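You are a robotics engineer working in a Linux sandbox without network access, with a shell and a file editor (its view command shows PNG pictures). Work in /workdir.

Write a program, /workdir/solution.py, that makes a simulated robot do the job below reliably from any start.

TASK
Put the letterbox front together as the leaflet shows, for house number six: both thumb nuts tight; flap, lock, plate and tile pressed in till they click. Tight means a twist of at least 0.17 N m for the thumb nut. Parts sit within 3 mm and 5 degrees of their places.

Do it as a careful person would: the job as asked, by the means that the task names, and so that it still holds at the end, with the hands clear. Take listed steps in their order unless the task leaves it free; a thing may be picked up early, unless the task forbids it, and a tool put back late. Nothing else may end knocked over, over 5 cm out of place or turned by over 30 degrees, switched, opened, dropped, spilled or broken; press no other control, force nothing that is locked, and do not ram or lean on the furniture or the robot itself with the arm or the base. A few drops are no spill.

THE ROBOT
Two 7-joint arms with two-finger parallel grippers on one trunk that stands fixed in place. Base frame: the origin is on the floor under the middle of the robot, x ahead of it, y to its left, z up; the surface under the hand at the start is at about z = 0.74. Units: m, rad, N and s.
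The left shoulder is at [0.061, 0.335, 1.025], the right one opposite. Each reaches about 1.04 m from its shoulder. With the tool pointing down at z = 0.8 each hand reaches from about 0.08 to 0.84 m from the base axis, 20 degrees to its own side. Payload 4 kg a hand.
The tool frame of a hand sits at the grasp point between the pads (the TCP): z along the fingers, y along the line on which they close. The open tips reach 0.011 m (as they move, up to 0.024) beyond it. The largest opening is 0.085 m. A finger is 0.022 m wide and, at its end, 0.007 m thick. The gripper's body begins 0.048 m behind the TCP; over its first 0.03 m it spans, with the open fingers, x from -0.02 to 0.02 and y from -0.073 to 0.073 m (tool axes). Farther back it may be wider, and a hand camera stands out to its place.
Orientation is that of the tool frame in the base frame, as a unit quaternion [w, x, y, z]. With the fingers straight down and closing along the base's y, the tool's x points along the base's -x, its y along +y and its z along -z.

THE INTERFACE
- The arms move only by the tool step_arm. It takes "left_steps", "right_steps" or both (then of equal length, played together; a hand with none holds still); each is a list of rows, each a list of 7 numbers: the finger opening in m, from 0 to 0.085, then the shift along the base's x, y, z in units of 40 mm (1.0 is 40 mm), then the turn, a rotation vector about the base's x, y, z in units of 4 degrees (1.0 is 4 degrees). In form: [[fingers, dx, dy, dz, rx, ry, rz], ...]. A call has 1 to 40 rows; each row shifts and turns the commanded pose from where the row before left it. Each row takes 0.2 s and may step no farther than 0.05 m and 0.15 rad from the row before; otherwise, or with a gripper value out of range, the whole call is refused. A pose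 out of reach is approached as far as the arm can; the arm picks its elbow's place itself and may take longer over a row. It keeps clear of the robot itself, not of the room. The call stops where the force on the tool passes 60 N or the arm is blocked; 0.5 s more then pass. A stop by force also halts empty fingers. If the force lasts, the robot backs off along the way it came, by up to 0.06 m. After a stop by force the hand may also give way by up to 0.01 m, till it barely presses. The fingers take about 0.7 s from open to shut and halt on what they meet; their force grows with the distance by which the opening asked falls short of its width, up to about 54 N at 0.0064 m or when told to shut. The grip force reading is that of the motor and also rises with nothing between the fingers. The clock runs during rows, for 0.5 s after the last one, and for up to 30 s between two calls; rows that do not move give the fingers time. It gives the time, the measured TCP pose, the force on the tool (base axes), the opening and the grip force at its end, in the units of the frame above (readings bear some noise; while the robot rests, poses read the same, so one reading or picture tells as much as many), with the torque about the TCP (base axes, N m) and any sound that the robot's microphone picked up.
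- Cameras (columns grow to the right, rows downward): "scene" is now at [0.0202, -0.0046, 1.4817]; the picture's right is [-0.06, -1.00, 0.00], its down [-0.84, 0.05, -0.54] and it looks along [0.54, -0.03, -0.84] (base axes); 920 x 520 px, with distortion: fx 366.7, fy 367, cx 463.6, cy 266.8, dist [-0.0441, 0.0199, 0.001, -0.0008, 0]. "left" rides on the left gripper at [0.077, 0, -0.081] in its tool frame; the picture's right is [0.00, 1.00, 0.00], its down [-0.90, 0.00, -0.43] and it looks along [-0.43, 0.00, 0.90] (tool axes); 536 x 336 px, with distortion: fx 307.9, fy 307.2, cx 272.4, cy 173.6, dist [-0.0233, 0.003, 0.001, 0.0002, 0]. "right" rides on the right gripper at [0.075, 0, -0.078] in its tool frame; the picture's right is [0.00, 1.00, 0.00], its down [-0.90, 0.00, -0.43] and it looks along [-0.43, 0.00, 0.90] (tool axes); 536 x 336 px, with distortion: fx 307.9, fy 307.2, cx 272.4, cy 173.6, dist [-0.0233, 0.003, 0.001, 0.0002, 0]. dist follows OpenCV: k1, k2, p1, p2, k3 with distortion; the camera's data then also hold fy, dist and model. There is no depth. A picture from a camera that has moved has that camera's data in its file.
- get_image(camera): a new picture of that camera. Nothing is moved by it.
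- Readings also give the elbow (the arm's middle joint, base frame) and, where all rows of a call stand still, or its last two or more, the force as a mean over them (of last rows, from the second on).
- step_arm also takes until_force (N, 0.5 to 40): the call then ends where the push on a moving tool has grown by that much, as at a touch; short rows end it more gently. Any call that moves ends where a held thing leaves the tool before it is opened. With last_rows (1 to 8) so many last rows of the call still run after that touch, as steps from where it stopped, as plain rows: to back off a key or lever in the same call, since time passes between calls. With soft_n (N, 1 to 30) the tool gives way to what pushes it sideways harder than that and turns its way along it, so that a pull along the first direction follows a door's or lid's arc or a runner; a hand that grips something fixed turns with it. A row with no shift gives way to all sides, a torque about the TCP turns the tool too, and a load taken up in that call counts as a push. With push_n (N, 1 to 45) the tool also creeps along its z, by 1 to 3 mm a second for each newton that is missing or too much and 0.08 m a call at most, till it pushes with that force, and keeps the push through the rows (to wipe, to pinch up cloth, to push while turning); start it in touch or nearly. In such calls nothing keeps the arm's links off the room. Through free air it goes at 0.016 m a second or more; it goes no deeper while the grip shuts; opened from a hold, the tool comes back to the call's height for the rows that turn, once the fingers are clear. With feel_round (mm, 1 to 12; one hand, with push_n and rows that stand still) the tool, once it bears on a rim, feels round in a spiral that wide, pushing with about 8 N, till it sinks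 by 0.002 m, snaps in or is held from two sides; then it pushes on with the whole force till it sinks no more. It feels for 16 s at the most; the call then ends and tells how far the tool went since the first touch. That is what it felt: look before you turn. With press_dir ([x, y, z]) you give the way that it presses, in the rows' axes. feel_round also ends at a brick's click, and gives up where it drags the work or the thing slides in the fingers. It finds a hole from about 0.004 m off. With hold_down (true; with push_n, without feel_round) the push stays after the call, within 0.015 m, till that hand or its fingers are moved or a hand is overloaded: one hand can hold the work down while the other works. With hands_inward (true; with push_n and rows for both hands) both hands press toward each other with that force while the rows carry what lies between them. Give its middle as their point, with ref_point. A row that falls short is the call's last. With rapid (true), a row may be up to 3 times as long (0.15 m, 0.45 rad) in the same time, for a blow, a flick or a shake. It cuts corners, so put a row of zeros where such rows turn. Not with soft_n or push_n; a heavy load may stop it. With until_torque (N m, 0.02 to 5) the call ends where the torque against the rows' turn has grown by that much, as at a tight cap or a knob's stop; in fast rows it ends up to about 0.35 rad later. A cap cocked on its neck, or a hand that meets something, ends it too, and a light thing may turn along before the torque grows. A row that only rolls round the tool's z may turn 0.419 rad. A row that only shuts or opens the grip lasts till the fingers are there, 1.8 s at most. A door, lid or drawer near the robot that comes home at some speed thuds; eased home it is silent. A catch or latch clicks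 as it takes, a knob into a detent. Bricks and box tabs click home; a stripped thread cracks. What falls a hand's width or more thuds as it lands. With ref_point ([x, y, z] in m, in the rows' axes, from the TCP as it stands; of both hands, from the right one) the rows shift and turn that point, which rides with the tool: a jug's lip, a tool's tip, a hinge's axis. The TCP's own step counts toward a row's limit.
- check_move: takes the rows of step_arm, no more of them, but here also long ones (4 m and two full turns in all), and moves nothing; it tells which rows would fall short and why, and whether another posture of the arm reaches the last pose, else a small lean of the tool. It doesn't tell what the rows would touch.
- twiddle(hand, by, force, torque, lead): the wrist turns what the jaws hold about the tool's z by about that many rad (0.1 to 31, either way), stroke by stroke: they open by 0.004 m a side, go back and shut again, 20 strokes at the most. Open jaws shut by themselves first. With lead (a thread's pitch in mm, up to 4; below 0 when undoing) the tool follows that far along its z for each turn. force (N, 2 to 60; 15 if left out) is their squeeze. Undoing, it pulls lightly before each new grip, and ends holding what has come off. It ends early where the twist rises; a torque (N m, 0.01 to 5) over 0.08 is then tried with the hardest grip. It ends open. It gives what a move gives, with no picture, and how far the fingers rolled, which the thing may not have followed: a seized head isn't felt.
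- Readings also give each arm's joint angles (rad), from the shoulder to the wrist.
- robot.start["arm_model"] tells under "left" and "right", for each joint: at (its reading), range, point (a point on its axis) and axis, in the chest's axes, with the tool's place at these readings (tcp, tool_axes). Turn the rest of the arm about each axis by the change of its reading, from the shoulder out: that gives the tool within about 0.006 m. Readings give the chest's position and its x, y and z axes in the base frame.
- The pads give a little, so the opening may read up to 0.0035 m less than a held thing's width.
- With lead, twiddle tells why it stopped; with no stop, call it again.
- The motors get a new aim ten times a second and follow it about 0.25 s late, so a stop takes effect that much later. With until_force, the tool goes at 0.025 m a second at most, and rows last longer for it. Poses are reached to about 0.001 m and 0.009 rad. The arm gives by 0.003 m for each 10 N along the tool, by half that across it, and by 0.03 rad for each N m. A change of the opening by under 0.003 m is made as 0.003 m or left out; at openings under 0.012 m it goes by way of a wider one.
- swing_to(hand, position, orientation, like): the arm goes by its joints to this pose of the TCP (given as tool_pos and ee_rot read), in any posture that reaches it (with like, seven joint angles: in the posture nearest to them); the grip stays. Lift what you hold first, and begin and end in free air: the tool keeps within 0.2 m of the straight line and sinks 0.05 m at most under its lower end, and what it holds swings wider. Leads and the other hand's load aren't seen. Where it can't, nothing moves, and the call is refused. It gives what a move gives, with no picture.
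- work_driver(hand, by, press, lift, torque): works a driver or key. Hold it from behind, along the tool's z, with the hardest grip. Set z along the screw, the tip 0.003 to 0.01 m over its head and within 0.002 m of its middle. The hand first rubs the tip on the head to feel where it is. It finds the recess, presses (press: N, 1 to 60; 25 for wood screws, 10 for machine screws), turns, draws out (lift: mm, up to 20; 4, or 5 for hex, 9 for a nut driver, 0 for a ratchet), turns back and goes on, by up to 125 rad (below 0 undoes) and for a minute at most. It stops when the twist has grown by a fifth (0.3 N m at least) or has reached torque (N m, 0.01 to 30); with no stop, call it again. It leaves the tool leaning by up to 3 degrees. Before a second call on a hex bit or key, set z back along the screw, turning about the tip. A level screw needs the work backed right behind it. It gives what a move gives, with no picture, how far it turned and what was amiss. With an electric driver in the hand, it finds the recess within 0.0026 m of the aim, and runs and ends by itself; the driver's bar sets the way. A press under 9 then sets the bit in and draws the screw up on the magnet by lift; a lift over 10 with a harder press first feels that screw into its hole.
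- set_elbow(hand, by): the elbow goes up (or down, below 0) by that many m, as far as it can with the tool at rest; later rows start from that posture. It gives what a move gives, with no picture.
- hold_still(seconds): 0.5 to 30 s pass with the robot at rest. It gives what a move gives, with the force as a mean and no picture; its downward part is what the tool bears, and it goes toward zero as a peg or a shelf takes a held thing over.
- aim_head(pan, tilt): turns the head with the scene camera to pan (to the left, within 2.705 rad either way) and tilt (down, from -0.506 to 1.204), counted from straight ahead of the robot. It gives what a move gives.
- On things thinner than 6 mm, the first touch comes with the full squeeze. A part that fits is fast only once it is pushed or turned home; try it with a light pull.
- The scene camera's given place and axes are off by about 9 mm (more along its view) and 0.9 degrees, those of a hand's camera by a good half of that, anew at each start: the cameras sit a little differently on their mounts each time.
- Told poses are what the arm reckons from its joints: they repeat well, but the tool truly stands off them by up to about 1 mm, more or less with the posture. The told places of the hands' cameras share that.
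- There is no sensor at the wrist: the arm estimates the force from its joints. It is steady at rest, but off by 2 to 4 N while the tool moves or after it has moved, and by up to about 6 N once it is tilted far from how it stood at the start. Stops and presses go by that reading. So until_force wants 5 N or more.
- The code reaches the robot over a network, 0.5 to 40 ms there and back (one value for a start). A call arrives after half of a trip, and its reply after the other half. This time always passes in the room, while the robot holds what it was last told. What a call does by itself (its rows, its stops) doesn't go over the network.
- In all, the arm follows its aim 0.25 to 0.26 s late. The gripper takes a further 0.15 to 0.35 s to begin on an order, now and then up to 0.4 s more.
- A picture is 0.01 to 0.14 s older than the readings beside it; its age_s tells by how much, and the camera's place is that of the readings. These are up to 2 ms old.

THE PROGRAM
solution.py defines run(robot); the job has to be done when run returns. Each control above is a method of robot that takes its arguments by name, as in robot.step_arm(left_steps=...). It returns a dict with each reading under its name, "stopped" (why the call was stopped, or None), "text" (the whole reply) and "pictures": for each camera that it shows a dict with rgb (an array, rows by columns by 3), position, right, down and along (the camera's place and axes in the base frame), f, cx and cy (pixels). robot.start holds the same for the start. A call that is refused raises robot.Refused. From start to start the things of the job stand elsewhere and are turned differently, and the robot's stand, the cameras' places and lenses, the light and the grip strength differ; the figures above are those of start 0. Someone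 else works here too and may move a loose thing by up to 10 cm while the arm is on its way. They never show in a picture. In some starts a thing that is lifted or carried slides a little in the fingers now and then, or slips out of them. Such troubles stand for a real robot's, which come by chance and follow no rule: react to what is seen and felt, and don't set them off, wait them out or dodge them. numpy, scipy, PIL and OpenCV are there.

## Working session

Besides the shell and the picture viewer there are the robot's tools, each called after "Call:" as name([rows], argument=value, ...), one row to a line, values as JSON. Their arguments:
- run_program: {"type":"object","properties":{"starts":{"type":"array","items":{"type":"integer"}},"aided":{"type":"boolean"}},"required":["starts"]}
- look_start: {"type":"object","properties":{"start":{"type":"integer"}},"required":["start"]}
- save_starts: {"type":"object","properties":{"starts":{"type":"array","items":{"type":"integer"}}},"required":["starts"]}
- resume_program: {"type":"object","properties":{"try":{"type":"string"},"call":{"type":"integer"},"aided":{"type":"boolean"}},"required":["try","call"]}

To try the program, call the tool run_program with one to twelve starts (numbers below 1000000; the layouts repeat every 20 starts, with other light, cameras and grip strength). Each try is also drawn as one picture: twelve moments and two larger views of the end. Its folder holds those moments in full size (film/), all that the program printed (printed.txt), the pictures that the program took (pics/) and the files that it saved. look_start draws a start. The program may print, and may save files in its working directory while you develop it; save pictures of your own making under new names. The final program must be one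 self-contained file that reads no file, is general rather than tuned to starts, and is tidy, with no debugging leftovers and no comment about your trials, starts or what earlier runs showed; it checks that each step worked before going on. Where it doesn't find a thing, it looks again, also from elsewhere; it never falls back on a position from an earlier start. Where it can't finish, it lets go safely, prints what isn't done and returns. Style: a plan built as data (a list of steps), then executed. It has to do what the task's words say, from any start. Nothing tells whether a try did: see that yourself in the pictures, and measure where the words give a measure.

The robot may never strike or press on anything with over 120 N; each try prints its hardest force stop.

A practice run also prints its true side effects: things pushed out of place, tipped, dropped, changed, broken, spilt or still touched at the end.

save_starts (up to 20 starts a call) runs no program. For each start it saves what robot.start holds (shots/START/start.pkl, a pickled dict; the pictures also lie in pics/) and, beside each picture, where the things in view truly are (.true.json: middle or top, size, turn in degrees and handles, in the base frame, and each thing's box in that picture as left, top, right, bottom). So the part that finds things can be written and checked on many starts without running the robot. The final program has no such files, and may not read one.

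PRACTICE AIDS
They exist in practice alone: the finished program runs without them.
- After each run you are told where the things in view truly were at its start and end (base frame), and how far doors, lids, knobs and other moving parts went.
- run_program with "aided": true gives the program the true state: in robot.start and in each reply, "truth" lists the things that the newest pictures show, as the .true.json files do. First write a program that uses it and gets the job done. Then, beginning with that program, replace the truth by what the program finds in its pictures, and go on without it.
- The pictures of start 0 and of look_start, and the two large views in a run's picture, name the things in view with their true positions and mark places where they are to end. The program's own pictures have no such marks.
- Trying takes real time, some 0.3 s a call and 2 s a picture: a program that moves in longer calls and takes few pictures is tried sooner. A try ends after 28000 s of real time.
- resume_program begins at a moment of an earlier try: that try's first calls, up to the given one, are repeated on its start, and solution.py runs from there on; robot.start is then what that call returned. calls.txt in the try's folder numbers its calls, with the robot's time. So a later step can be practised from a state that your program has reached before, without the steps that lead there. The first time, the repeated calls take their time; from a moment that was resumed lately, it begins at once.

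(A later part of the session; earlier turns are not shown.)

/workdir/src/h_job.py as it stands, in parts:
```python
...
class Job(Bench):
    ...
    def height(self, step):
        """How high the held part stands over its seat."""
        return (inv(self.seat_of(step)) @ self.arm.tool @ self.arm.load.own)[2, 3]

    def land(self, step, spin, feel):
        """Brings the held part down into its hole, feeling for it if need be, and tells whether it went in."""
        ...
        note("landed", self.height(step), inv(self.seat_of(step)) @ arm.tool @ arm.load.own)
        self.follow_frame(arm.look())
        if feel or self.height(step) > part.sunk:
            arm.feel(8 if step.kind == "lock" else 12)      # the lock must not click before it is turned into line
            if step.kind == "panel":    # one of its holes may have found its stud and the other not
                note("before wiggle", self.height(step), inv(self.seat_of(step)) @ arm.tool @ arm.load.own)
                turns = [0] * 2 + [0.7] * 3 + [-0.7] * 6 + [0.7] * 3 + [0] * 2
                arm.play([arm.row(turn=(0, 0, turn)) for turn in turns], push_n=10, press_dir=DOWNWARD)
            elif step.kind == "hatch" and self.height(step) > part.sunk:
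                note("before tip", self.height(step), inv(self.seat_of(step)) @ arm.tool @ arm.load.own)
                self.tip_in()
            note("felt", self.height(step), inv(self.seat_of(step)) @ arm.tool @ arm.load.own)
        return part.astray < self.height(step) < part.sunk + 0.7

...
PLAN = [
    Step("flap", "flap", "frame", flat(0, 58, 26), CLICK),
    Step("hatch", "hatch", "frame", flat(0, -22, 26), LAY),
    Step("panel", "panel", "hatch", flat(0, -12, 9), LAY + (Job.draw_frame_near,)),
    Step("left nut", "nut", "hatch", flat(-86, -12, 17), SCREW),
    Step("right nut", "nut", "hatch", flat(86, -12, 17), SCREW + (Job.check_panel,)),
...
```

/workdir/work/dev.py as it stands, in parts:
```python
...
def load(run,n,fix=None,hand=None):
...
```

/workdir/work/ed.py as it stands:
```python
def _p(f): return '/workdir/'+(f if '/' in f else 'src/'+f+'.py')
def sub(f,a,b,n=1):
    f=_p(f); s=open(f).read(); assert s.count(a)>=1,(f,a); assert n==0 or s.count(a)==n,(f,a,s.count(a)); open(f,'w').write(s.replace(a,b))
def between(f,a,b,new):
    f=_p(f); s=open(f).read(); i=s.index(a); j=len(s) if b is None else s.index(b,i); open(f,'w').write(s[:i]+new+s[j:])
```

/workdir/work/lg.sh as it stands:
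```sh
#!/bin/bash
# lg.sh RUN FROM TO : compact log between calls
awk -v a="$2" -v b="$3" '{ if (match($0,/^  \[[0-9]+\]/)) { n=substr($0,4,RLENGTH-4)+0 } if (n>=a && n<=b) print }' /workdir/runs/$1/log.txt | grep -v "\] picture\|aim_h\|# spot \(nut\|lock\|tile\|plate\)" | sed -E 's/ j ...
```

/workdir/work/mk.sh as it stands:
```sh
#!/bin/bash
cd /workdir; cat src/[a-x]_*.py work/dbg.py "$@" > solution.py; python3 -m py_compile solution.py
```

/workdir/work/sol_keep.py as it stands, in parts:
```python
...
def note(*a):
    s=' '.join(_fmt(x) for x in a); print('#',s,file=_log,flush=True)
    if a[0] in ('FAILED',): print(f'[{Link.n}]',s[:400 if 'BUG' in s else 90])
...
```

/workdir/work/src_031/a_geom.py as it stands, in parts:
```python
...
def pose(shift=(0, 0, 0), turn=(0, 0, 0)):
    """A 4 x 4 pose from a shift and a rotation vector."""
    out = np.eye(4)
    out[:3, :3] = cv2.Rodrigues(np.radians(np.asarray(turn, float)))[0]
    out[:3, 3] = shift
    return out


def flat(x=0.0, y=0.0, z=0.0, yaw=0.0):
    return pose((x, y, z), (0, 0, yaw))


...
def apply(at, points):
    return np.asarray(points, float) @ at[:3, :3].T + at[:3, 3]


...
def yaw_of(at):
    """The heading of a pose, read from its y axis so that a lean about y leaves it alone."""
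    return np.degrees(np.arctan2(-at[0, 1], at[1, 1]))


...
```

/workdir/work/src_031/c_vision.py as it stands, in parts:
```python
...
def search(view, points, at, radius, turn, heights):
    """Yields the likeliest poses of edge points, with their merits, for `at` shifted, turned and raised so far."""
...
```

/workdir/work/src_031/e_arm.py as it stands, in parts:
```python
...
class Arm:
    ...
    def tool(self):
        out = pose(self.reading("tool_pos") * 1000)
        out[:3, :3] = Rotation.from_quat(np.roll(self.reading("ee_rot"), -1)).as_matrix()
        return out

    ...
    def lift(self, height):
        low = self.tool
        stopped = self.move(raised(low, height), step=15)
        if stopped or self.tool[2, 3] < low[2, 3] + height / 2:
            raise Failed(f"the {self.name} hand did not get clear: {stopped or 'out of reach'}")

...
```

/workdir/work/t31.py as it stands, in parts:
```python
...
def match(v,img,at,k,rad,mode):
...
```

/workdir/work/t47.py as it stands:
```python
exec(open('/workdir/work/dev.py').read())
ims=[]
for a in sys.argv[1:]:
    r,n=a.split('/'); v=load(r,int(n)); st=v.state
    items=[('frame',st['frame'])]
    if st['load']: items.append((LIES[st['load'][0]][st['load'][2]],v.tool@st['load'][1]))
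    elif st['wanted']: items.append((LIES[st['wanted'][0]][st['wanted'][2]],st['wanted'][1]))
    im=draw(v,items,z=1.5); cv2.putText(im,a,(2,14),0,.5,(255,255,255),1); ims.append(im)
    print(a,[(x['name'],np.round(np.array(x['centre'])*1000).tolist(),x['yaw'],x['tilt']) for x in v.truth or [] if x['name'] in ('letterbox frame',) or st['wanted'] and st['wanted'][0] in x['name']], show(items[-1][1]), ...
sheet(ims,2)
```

```bash
cd /workdir && cat > work/t61.py <<'EOF'
import glob,re,os
for f in sorted(glob.glob('/workdir/runs/0[123]*/log.txt')):
    step=last=''
    for l in open(f):
        if l.startswith('# STEP'): step=l[7:].strip()
        if l.startswith(('# landed','# felt','# pushed','# gripped')): last=l.strip()[:60]
        m=re.search(r'limit at (\d+) N',l)
        if m: print(f.split('/')[-2],step,m[1],'feel' if 'feel_round' in l else l.split()[2],l.split()[0],last)
EOF
python3 work/t61.py; python3 - <<'EOF'
import glob,re,numpy as np
H=[]
for f in sorted(glob.glob('/workdir/runs/0[23]*/log.txt')):
    step=''
    for l in open(f):
        if l.startswith('# STEP'): step=l[7:].strip()
        if l.startswith('# landed') and step in('hatch',): H.append(float(l.split()[2]))
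print(np.histogram(H,np.arange(-2,12))[0])
EOF
```

```text
017_start30 left nut 60 twidd [195] # landed 6.79 [0.3 0.0 6.8 0.3 0.1 149.9]
017_start30 left nut 60 ['stopped: # # landed 6.79 [0.3 0.0 6.8 0.3 0.1 149.9]
018_start45 flap 60 feel [47] # landed 4.19 [-0.1 -0.2 4.2 0.3 0.6 -179.9]
019_start59 hatch 60 feel [82] # landed 8.50 [0.5 0.2 8.5 -0.0 0.1 0.4]
020_start59 flap 60 feel [47] # landed 7.72 [-0.3 -0.1 7.7 -0.2 -0.1 179.8]
022_start49 hatch 80 step_ [106] # felt 0.55 [-0.2 -1.2 0.6 -0.3 0.1 -0.1]
023_start50 right nut 80 step_ [301] # gripped nut [415.7 -299.8 740.0 0.0 -0.0 0.0] 0.58 offset 
023_start50 right nut 80 right # # gripped nut [415.7 -299.8 740.0 0.0 -0.0 0.0] 0.58 offset 
023_start57 left nut 62 step_ [764] # felt 1.00 [4.4 5.0 1.0 -0.2 0.2 -61.5]
023_start57 left nut 62 left # # felt 1.00 [4.4 5.0 1.0 -0.2 0.2 -61.5]
023_start57 left nut 90 step_ [869] # felt 1.00 [4.4 5.0 1.0 -0.2 0.2 -61.5]
023_start57 left nut 90 left # # felt 1.00 [4.4 5.0 1.0 -0.2 0.2 -61.5]
024_start63 lock 60 step_ [274] # felt 7.08 [0.6 0.3 7.1 0.0 0.8 -30.8]
026_start79 flap 60 feel [70] # landed 3.33 [-0.6 0.5 3.3 -0.0 -0.0 -0.1]
028_start85 hatch 60 feel [153] # landed 7.45 [-0.0 0.4 7.5 -0.0 0.0 -0.3]
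028_start85 lock 60 step_ [614] # landed 10.61 [-0.1 0.2 10.6 -0.2 0.0 -90.0]
033_start95 hatch 97 feel [90] # landed 5.62 [0.0 0.1 5.6 -0.3 0.6 -0.0]
[ 0  1 13  0  1  0  5  5 19 43  8  1  1]
```

```bash
cd /workdir && cat > work/e27.py <<'EOF'
from ed import *
sub('h_job', 'elif step.kind == "hatch" and self.height(step) > part.sunk:', 'elif step.kind == "hatch" and part.sunk < self.height(step) < part.rim:')
EOF
cd work && python3 e27.py; cd ..
cat > work/hook_hatch.py <<'EOF'

# dev only: land the hatch several times with various errors of aim, and stop after it
_insert=Job.insert
def _many(self,step,spin):
    if step.kind=='hatch':
        arm=self.arm
        for dx,dy in ((0,0),(1,1),(-1,1),(0,1.2),(0,2),(0,-1),(1,0),(0,0)):
            good=arm.load.at
            arm.load.at=inv(arm.tool)@pose(apply(flat(yaw=yaw_of(self.frame)),(dx,dy,0)))@arm.tool@good
            bad=arm.load.at
            note('TRIAL',dx,dy)
            note('RESULT',self.land(step,spin,False))
            arm.lift(15); arm.load.at=arm.load.at@inv(bad)@good
    return _insert(self,step,spin)
Job.insert=_many
PLAN[:]=PLAN[:2]
EOF
bash work/mk.sh work/hook_hatch.py
```

```text
(no output)
```

Call:
run_program(starts=[95,52,47])

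```text
start 95: the program ran to its end; ended at 387 s after 189 calls; force stops 0; side effects: none; picture: runs/034_start95/film.png
truly, at the start (base frame, m): letterbox frame middle [0.382, 0.027, 0.757], turned -92.0 degrees; letterbox hatch middle [0.469, 0.326, 0.753], turned 83.0 degrees; face panel middle [0.333, 0.282, 0.756], turned -96.0 degrees; slot flap middle [0.235, 0.118, 0.75], turned -101.0 degrees; thumb nut middle [0.266, -0.149, 0.75], turned -114.0 degrees; thumb nut middle [0.407, -0.277, 0.75], turned -103.0 degrees; lock barrel middle [0.46, -0.153, 0.751], turned 59.0 degrees; mail plate middle [0.523, 0.002, 0.747], turned -93.0 degrees; number tile middle [0.54, -0.304, 0.747], turned -174.0 degrees; letterbox leaflet middle [0.679, 0.046, 0.873], turned -89.0 degrees; panel rest middle [0.333, 0.282, 0.746], turned -96.0 degrees; boxwood sprig middle [0.421, 0.5, 0.815], turned -90.0 degrees; boxwood sprig middle [0.501, 0.5, 0.815], turned -90.0 degrees
truly, at the end (base frame, m): letterbox frame middle [0.365, 0.029, 0.757], turned -95.0 degrees; letterbox hatch middle [0.344, 0.031, 0.779], turned -95.0 degrees; face panel middle [0.333, 0.282, 0.756], turned -96.0 degrees; slot flap middle [0.423, 0.024, 0.777], turned -95.0 degrees; thumb nut middle [0.266, -0.149, 0.75], turned -114.0 degrees; thumb nut middle [0.407, -0.277, 0.75], turned -103.0 degrees; lock barrel middle [0.46, -0.153, 0.751], turned 59.0 degrees; mail plate middle [0.523, 0.002, 0.747], turned -93.0 degrees; number tile middle [0.54, -0.304, 0.747], turned -174.0 degrees; boxwood sprig middle [0.421, 0.5, 0.815], turned -90.0 degrees; boxwood sprig middle [0.421, 0.58, 0.815], turned -90.0 degrees; boxwood sprig middle [0.501, 0.5, 0.815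], turned -90.0 degrees; boxwood sprig middle [0.501, 0.58, 0.815], turned -90.0 degrees; pot lid middle [0.295, 0.54, 0.762], turned -90.0 degrees; sprig block middle [0.46, 0.54, 0.76], turned -90.0 degrees; brass pot middle [0.295, 0.69, 0.771], turned -90.0 degrees

start 52: the program ran to its end; ended at 419 s after 211 calls; force stops 0; side effects: none; picture: runs/034_start52/film.png
truly, at the start (base frame, m): letterbox frame middle [0.534, 0.043, 0.757], turned -174.0 degrees; letterbox hatch middle [0.593, 0.334, 0.753], turned -93.0 degrees; face panel middle [0.412, 0.352, 0.756], turned -123.0 degrees; slot flap middle [0.333, 0.098, 0.75], turned 80.0 degrees; thumb nut middle [0.456, -0.133, 0.75], turned -63.0 degrees; thumb nut middle [0.454, -0.213, 0.75], turned -100.0 degrees; lock barrel middle [0.647, -0.125, 0.751], turned 180.0 degrees; mail plate middle [0.568, -0.098, 0.747], turned -175.0 degrees; number tile middle [0.605, -0.212, 0.747], turned -131.0 degrees; panel rest middle [0.412, 0.352, 0.746], turned -123.0 degrees; boxwood sprig middle [0.521, 0.55, 0.815], turned -90.0 degrees; boxwood sprig middle [0.601, 0.55, 0.815], turned -90.0 degrees; letterbox leaflet middle [0.832, 0.033, 0.873], turned -89.0 degrees
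truly, at the end (base frame, m): letterbox frame middle [0.532, 0.045, 0.757], turned -175.0 degrees; letterbox hatch middle [0.529, 0.067, 0.779], turned -174.0 degrees; face panel middle [0.412, 0.352, 0.756], turned -123.0 degrees; slot flap middle [0.537, -0.013, 0.777], turned -175.0 degrees; thumb nut middle [0.456, -0.133, 0.75], turned -63.0 degrees; thumb nut middle [0.454, -0.213, 0.75], turned -100.0 degrees; lock barrel middle [0.647, -0.125, 0.751], turned 180.0 degrees; mail plate middle [0.568, -0.098, 0.747], turned -175.0 degrees; number tile middle [0.605, -0.212, 0.747], turned -131.0 degrees; boxwood sprig middle [0.521, 0.55, 0.815], turned -90.0 degrees; boxwood sprig middle [0.521, 0.63, 0.815], turned -90.0 degrees; pot lid middle [0.395, 0.59, 0.762], turned -90.0 degrees; panel rest middle [0.412, 0.352, 0.746], turned -123.0 degrees; boxwood sprig middle [0.601, 0.55, 0.815], turned -90.0 degrees; boxwood sprig middle [0.601, 0.63, 0.815], turned -90.0 degrees; brass pot middle [0.395, 0.74, 0.771], turned -90.0 degrees
[40] FAILED flap the fingers did not close on the flap

start 47: the program ran to its end; ended at 348 s after 186 calls; force stops 0; side effects: none; picture: runs/034_start47/film.png
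truly, at the start (base frame, m): letterbox frame middle [0.408, -0.046, 0.757], turned -91.0 degrees; letterbox hatch middle [0.525, 0.207, 0.753], turned 87.0 degrees; face panel middle [0.307, 0.212, 0.756], turned -103.0 degrees; slot flap middle [0.275, -0.065, 0.75], turned 94.0 degrees; thumb nut middle [0.218, -0.147, 0.75], turned -85.0 degrees; thumb nut middle [0.235, -0.22, 0.75], turned -81.0 degrees; lock barrel middle [0.465, -0.33, 0.751], turned 130.0 degrees; mail plate middle [0.601, -0.256, 0.747], turned 161.0 degrees; number tile middle [0.427, -0.262, 0.747], turned 5.0 degrees; letterbox leaflet middle [0.727, 0.06, 0.873], turned -92.0 degrees; panel rest middle [0.307, 0.212, 0.746], turned -103.0 degrees; boxwood sprig middle [0.421, 0.45, 0.815], turned -90.0 degrees; boxwood sprig middle [0.501, 0.45, 0.815], turned -90.0 degrees
truly, at the end (base frame, m): letterbox frame middle [0.402, -0.037, 0.757], turned -91.0 degrees; letterbox hatch middle [0.38, -0.036, 0.779], turned -91.0 degrees; face panel middle [0.307, 0.212, 0.756], turned -103.0 degrees; slot flap middle [0.46, -0.038, 0.777], turned 89.0 degrees; thumb nut middle [0.218, -0.147, 0.75], turned -85.0 degrees; thumb nut middle [0.235, -0.22, 0.75], turned -81.0 degrees; lock barrel middle [0.465, -0.33, 0.751], turned 130.0 degrees; mail plate middle [0.601, -0.256, 0.747], turned 161.0 degrees; number tile middle [0.427, -0.262, 0.747], turned 5.0 degrees; boxwood sprig middle [0.421, 0.45, 0.815], turned -90.0 degrees; boxwood sprig middle [0.421, 0.53, 0.815], turned -90.0 degrees; boxwood sprig middle [0.501, 0.45, 0.815], turned -90.0 degrees; boxwood sprig middle [0.501, 0.53, 0.815], turned -90.0 degrees; pot lid middle [0.295, 0.49, 0.762], turned -90.0 degrees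; brass pot middle [0.295, 0.64, 0.771], turned -90.0 degrees; sprig block middle [0.46, 0.49, 0.76], turned -90.0 degrees
```

```bash
cd /workdir && for s in 95 52 47; do echo == $s; sed -n '/STEP hatch/,$p' runs/034_start$s/log.txt | grep "^# \(TRIAL\|RESULT\|landed\|felt\|before\)" | sed -E 's/^# //; s/(landed [-0-9.]+).*/\1/' | tr '\n' ' ' | sed 's/TRIAL/\nTRIAL/g' | cut -c1-170; echo; done; bash work/lg.sh 034_start52 30 42 150 | tail -14
```

```text
== 95

TRIAL 0 0 landed 7.13 felt 0.30 [-0.5 1.1 0.3 0.2 -0.4 -0.3] RESULT True 
TRIAL 1 1 landed 7.56 before tip 3.63 [0.9 0.9 3.6 -3.7 0.1 -0.2] felt 0.53 [2.1 3.0 0.5 -0.2 0.1 -0.1] RESULT True 
TRIAL -1 1 landed 6.86 before tip 2.85 [0.4 -1.7 2.9 -2.9 -0.0 -0.5] felt 0.75 [0.5 -0.9 0.8 -0.4 -0.1 -0.6] RESULT True 
TRIAL 0 1.20 landed 7.20 felt 0.67 [-5.6 0.5 0.7 0.0 -0.6 -0.3] RESULT True 
TRIAL 0 2 landed 8.66 before tip 3.98 [-1.2 -3.5 4.0 -4.4 0.5 1.1] felt 0.73 [-0.8 -2.1 0.7 -0.5 0.3 0.6] RESULT True 
TRIAL 0 -1 landed 7.57 felt 0.80 [-0.6 1.9 0.8 -0.2 0.8 0.3] RESULT True 
TRIAL 1 0 landed 6.72 before tip 3.50 [3.1 -0.3 3.5 -3.6 0.1 -0.2] felt 0.88 [4.0 1.4 0.9 -0.4 0.1 0.0] RESULT True 
TRIAL 0 0 landed 8.00 before tip 4.51 [-0.9 -1.4 4.5 -0.0 -2.7 -1.9] felt 4.61 [-4.5 -1.1 4.6 -0.0 -1.4 -2.2] RESULT False landed 7.59 before tip 3.33 [-1.8 -0.6 3.3 -3.5

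== 52

TRIAL 0 0 landed 5.74 before tip 3.23 [-1.3 0.8 3.2 -3.5 -1.4 0.0] felt 0.88 [-1.8 1.7 0.9 -0.6 -0.8 0.0] RESULT True 
TRIAL 1 1 landed 7.14 before tip 4.23 [0.5 -2.8 4.2 -4.9 -0.2 -0.1] felt 0.46 [0.1 1.4 0.5 -0.5 -0.0 -0.0] RESULT True 
TRIAL -1 1 landed 7.02 before tip 3.26 [-1.0 0.6 3.3 -3.7 0.6 0.1] felt 0.68 [-1.6 2.0 0.7 -0.3 0.2 -0.0] RESULT True 
TRIAL 0 1.20 landed 6.30 before tip 3.64 [2.7 -1.9 3.6 -3.8 0.5 -0.7] felt 0.29 [2.3 0.3 0.3 -0.2 0.2 -0.5] RESULT True 
TRIAL 0 2 landed 7.69 before tip 4.31 [-0.9 -3.8 4.3 -5.0 -0.2 -0.4] felt 5.33 [-1.0 0.5 5.3 -1.1 -0.1 -0.3] RESULT False 
TRIAL 0 -1 landed 0.54 RESULT True 
TRIAL 1 0 landed 5.63 before tip 3.63 [2.4 -2.5 3.6 -3.8 0.1 -0.4] felt 0.58 [1.9 -0.4 0.6 -0.3 0.2 -0.4] RESULT True 
TRIAL 0 0 landed 6.62 felt 0.67 [-0.1 0.1 0.7 -0.6 -0.5 0.2] RESULT True landed 6.25 felt 0.50 [-0.0 -1.3 0.5 -0.4 -0.5 -0.4] 

== 47

TRIAL 0 0 landed 5.23 felt 0.05 [1.1 -3.1 0.1 0.2 -1.4 0.4] RESULT True 
TRIAL 1 1 landed 6.60 before tip 3.02 [0.0 2.1 3.0 0.2 0.7 -0.1] felt 3.02 [0.0 2.1 3.0 0.2 0.7 -0.1] RESULT True 
TRIAL -1 1 landed 6.10 felt -0.10 [0.6 -0.1 -0.1 -0.6 0.2 0.1] RESULT True 
TRIAL 0 1.20 landed 6.22 felt -0.64 [0.7 1.8 -0.6 -0.1 -0.6 0.1] RESULT True 
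TRIAL 0 2 landed 3.44 felt -0.85 [0.8 -2.5 -0.8 -0.6 -1.9 0.1] RESULT True 
TRIAL 0 -1 landed 6.24 felt -0.23 [1.7 -1.4 -0.2 -1.3 -0.2 0.1] RESULT True 
TRIAL 1 0 landed 2.73 felt -2.31 [0.0 2.1 -2.3 0.2 -1.3 -0.3] RESULT True 
TRIAL 0 0 landed 7.85 felt 0.77 [-0.4 -2.2 0.8 -0.7 -1.6 0.1] RESULT True landed 6.95 felt 0.62 [1.7 -0.1 0.6 -0.7 0.2 0.1] 

# spot flap [334.0 102.0 740.0 0.0 0.0 80.0] 0.96 False
# chose left 1.97 [(-55, 421, 46)]
[33] 99.0 l  [330.9 62.1 889.8 0.0 0.0 79.9] F [0.3, 0.0, 0.1] w 85.3 
# sight flap [332.7 99.4 740.1 -0.0 -0.0 79.5] 0.74 24
# direct 7.02 False 0
# chose left 7.02 [(-60, 370, 28), (-60, 364, 23), (42, 608, 62), (42, 600, 57)]
[36] 102.5 l  [332.2 99.5 800.7 -0.1 0.1 79.5] F [0.2, 2.0, -0.5] w 26.3 
# sight flap [338.1 98.7 740.0 -0.0 -0.0 80.2] 0.45 8
[38] 103.5 l  [338.6 98.5 793.5 -0.2 0.1 80.3] F [-0.1, 1.7, -1.7] w 26.3 
[39] 105.8 l UF [337.7 98.7 772.3 -0.1 -0.4 80.2] F [1.0, 0.8, -0.3] w 26.3 
[40] 107.1 l  [337.7 98.7 772.3 -0.1 -0.4 80.2] F [1.1, 0.9, -0.3] w 0.0 
# FAILED flap the fingers did not close on the flap 
[41] 108.2 l  [337.7 98.7 772.3 -0.1 -0.4 80.2] F [1.1, 0.9, -0.4] w 10.1 
[42] 109.3 l  [337.6 98.7 832.0 0.2 -0.3 80.2] F [-0.2, -0.2, -0.3] w 10.1 
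```

```bash
cd /workdir && python3 work/t47.py 034_start52/34 034_start52/37 032_start92/37 032_start95/40 | cut -c1-260; grep "sight flap" runs/032_start9[25]/log.txt | head -8
```

```text
034_start52/34 [] [336.51  97.36 740.     0.     0.    80.  ] [ 534.51   43.36  740.      0.      0.   -173.79]
034_start52/37 [] [332.69  99.37 740.07  -0.    -0.01  79.55] [ 534.51   43.36  740.      0.      0.   -173.79]
032_start92/37 [('letterbox frame', [534.0, 43.0, 757.0], -174.0, 0), ('slot flap', [325.0, 35.0, 750.0], 80.0, 0)] [332.16  98.46 740.16   0.    -0.01  80.26] [ 533.45   42.25  740.      0.      0.   -173.02]
runs/032_start92/log.txt:# sight flap [332.2 98.5 740.2 0.0 -0.0 80.3] 0.81 24
runs/032_start92/log.txt:# sight flap [335.6 96.9 740.2 0.0 -0.0 80.7] 0.44 8
runs/032_start92/log.txt:# sight flap [322.6 31.1 740.3 -0.0 -0.0 -98.5] 0.76 8
runs/032_start95/log.txt:# sight flap [233.3 119.2 740.1 -0.0 -0.0 79.2] 0.74 24
runs/032_start95/log.txt:# sight flap [240.7 112.1 740.1 0.0 -0.0 79.4] 0.51 8
runs/032_start95/log.txt:# sight flap [255.8 180.8 740.2 0.0 0.0 79.2] 0.98 8Traceback (most recent call last):
  File "/workdir/work/t47.py", line 4, in <module>
    r,n=a.split('/'); v=load(r,int(n)); st=v.state
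                        ~~~~^^^^^^^^^^
  File "<string>", line 8, in load
IndexError: list index out of range
```

View /workdir/work/a.png

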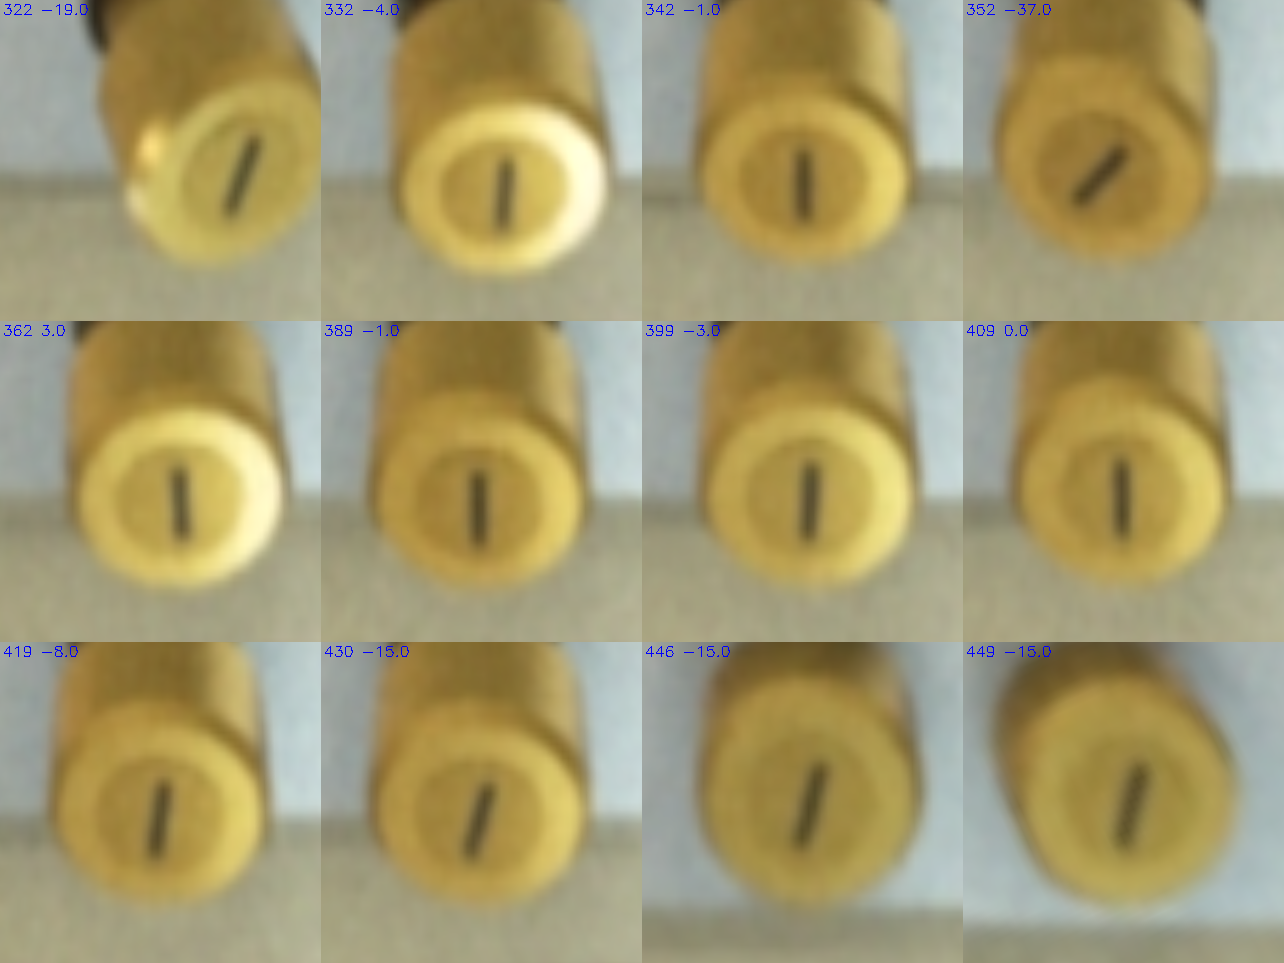

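```bash
cd /workdir && python3 - <<'EOF'
import glob,re,numpy as np,collections
M=collections.defaultdict(list)
for f in sorted(glob.glob('/workdir/runs/0[23]*/log.txt')):
    L=open(f).read().split('\n'); askew=False
    for i,l in enumerate(L):
        if l.startswith('# direct'): askew='True' in l
        if l.startswith('# STEP'): askew=False
        m=re.match(r'# sight (flap|hatch|panel) .* ([\d.]+) (8|24)$',l)
        if m and not askew:
            nxt=next((k for k in L[i+1:] if k.startswith(('# FAILED','# gripped','# recog','# direct'))),'')
            M[m[1],m[3]].append((float(m[2]),'F' if 'FAILED' in nxt else '',f.split('/')[-2]))
for k,v in M.items(): print(k,len(v),[f'{a}{b}' for a,b,c in sorted(v)[:14]])
EOF
```

```text
('flap', '24') 65 ['0.66', '0.68', '0.7', '0.71', '0.74', '0.74', '0.74', '0.74', '0.74', '0.74', '0.75', '0.75', '0.75', '0.75']
('flap', '8') 90 ['0.32F', '0.37F', '0.37F', '0.38F', '0.41F', '0.42F', '0.42F', '0.44F', '0.44F', '0.45F', '0.47F', '0.51F', '0.51F', '0.65']
('hatch', '24') 64 ['1.38', '1.38', '1.39', '1.39', '1.4', '1.4', '1.4', '1.4', '1.41', '1.41', '1.41', '1.41', '1.41', '1.41']
('hatch', '8') 95 ['0.61', '0.7', '0.78', '0.81', '0.82', '0.86', '0.91', '0.93', '0.93', '0.94', '0.94', '0.95', '0.95', '0.95']
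('panel', '24') 61 ['1.24', '1.25', '1.26', '1.28', '1.29', '1.3', '1.31', '1.31', '1.31', '1.31', '1.33', '1.33', '1.33', '1.33']
('panel', '8') 70 ['0.76', '0.76', '0.77', '0.78', '0.79', '0.79', '0.8', '0.81', '0.81', '0.82', '0.82', '0.82', '0.83', '0.83']
```

```bash
cd /workdir && cp -r src work/src_034 && python3 work/final.py solution.py && python3 -m py_compile solution.py && wc -l solution.py && head -40 solution.py && grep -n -i "note(\|hook\|debug\|trial \|pickle\|open(\|truth\|print(" solution.py | cut -c1-140; md5sum solution.py
```

```text
unused local draw_frame_near _step
unused local check_panel _step
2010 lines; longest 120 over 120: 0
2010 solution.py
"""Puts the letterbox front together with two arms. Lengths are in mm and angles in degrees.

The head camera tells roughly where things lie. The hand cameras, calibrated on the frame, measure
them closely by fitting their edges. PLAN, at the end, lists the steps. Each part is fetched,
fitted, made fast and checked; after a mishap the table is looked over anew and the step is resumed.
"""
import copy
import itertools
from contextlib import suppress
from dataclasses import dataclass, field, replace
from functools import cached_property

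import cv2
import numpy as np
from numpy.linalg import inv, norm
from scipy.optimize import linprog
from scipy.spatial import cKDTree
from scipy.spatial.transform import Rotation

TABLE = 740.0
HANDS = ("left", "right")


# ---------------------------------------------------------------- poses

def pose(shift=(0, 0, 0), turn=(0, 0, 0)):
    """A 4 x 4 pose from a shift and a rotation vector."""
    out = np.eye(4)
    out[:3, :3] = cv2.Rodrigues(np.radians(np.asarray(turn, float)))[0]
    out[:3, 3] = shift
    return out


def flat(x=0.0, y=0.0, z=0.0, yaw=0.0):
    return pose((x, y, z), (0, 0, yaw))


def raised(at, height):
    return flat(z=height) @ at

429:    return max((refine(view, shape, trial, spread, others) for trial in trials),
1362:                trial = replace(thing, askew=at[2, 3] > TABLE + 2)
1898:        print(f"The {step.name} is fast, but it does not look right.")
2004:            print(f"Not done: {', '.join(rest.name for rest in PLAN[index:])} ({reason}).")
2010:        print(f"The hands are not parked ({failure}).")
389879155f1bb6dbab3bf1474b085c70  solution.py
```

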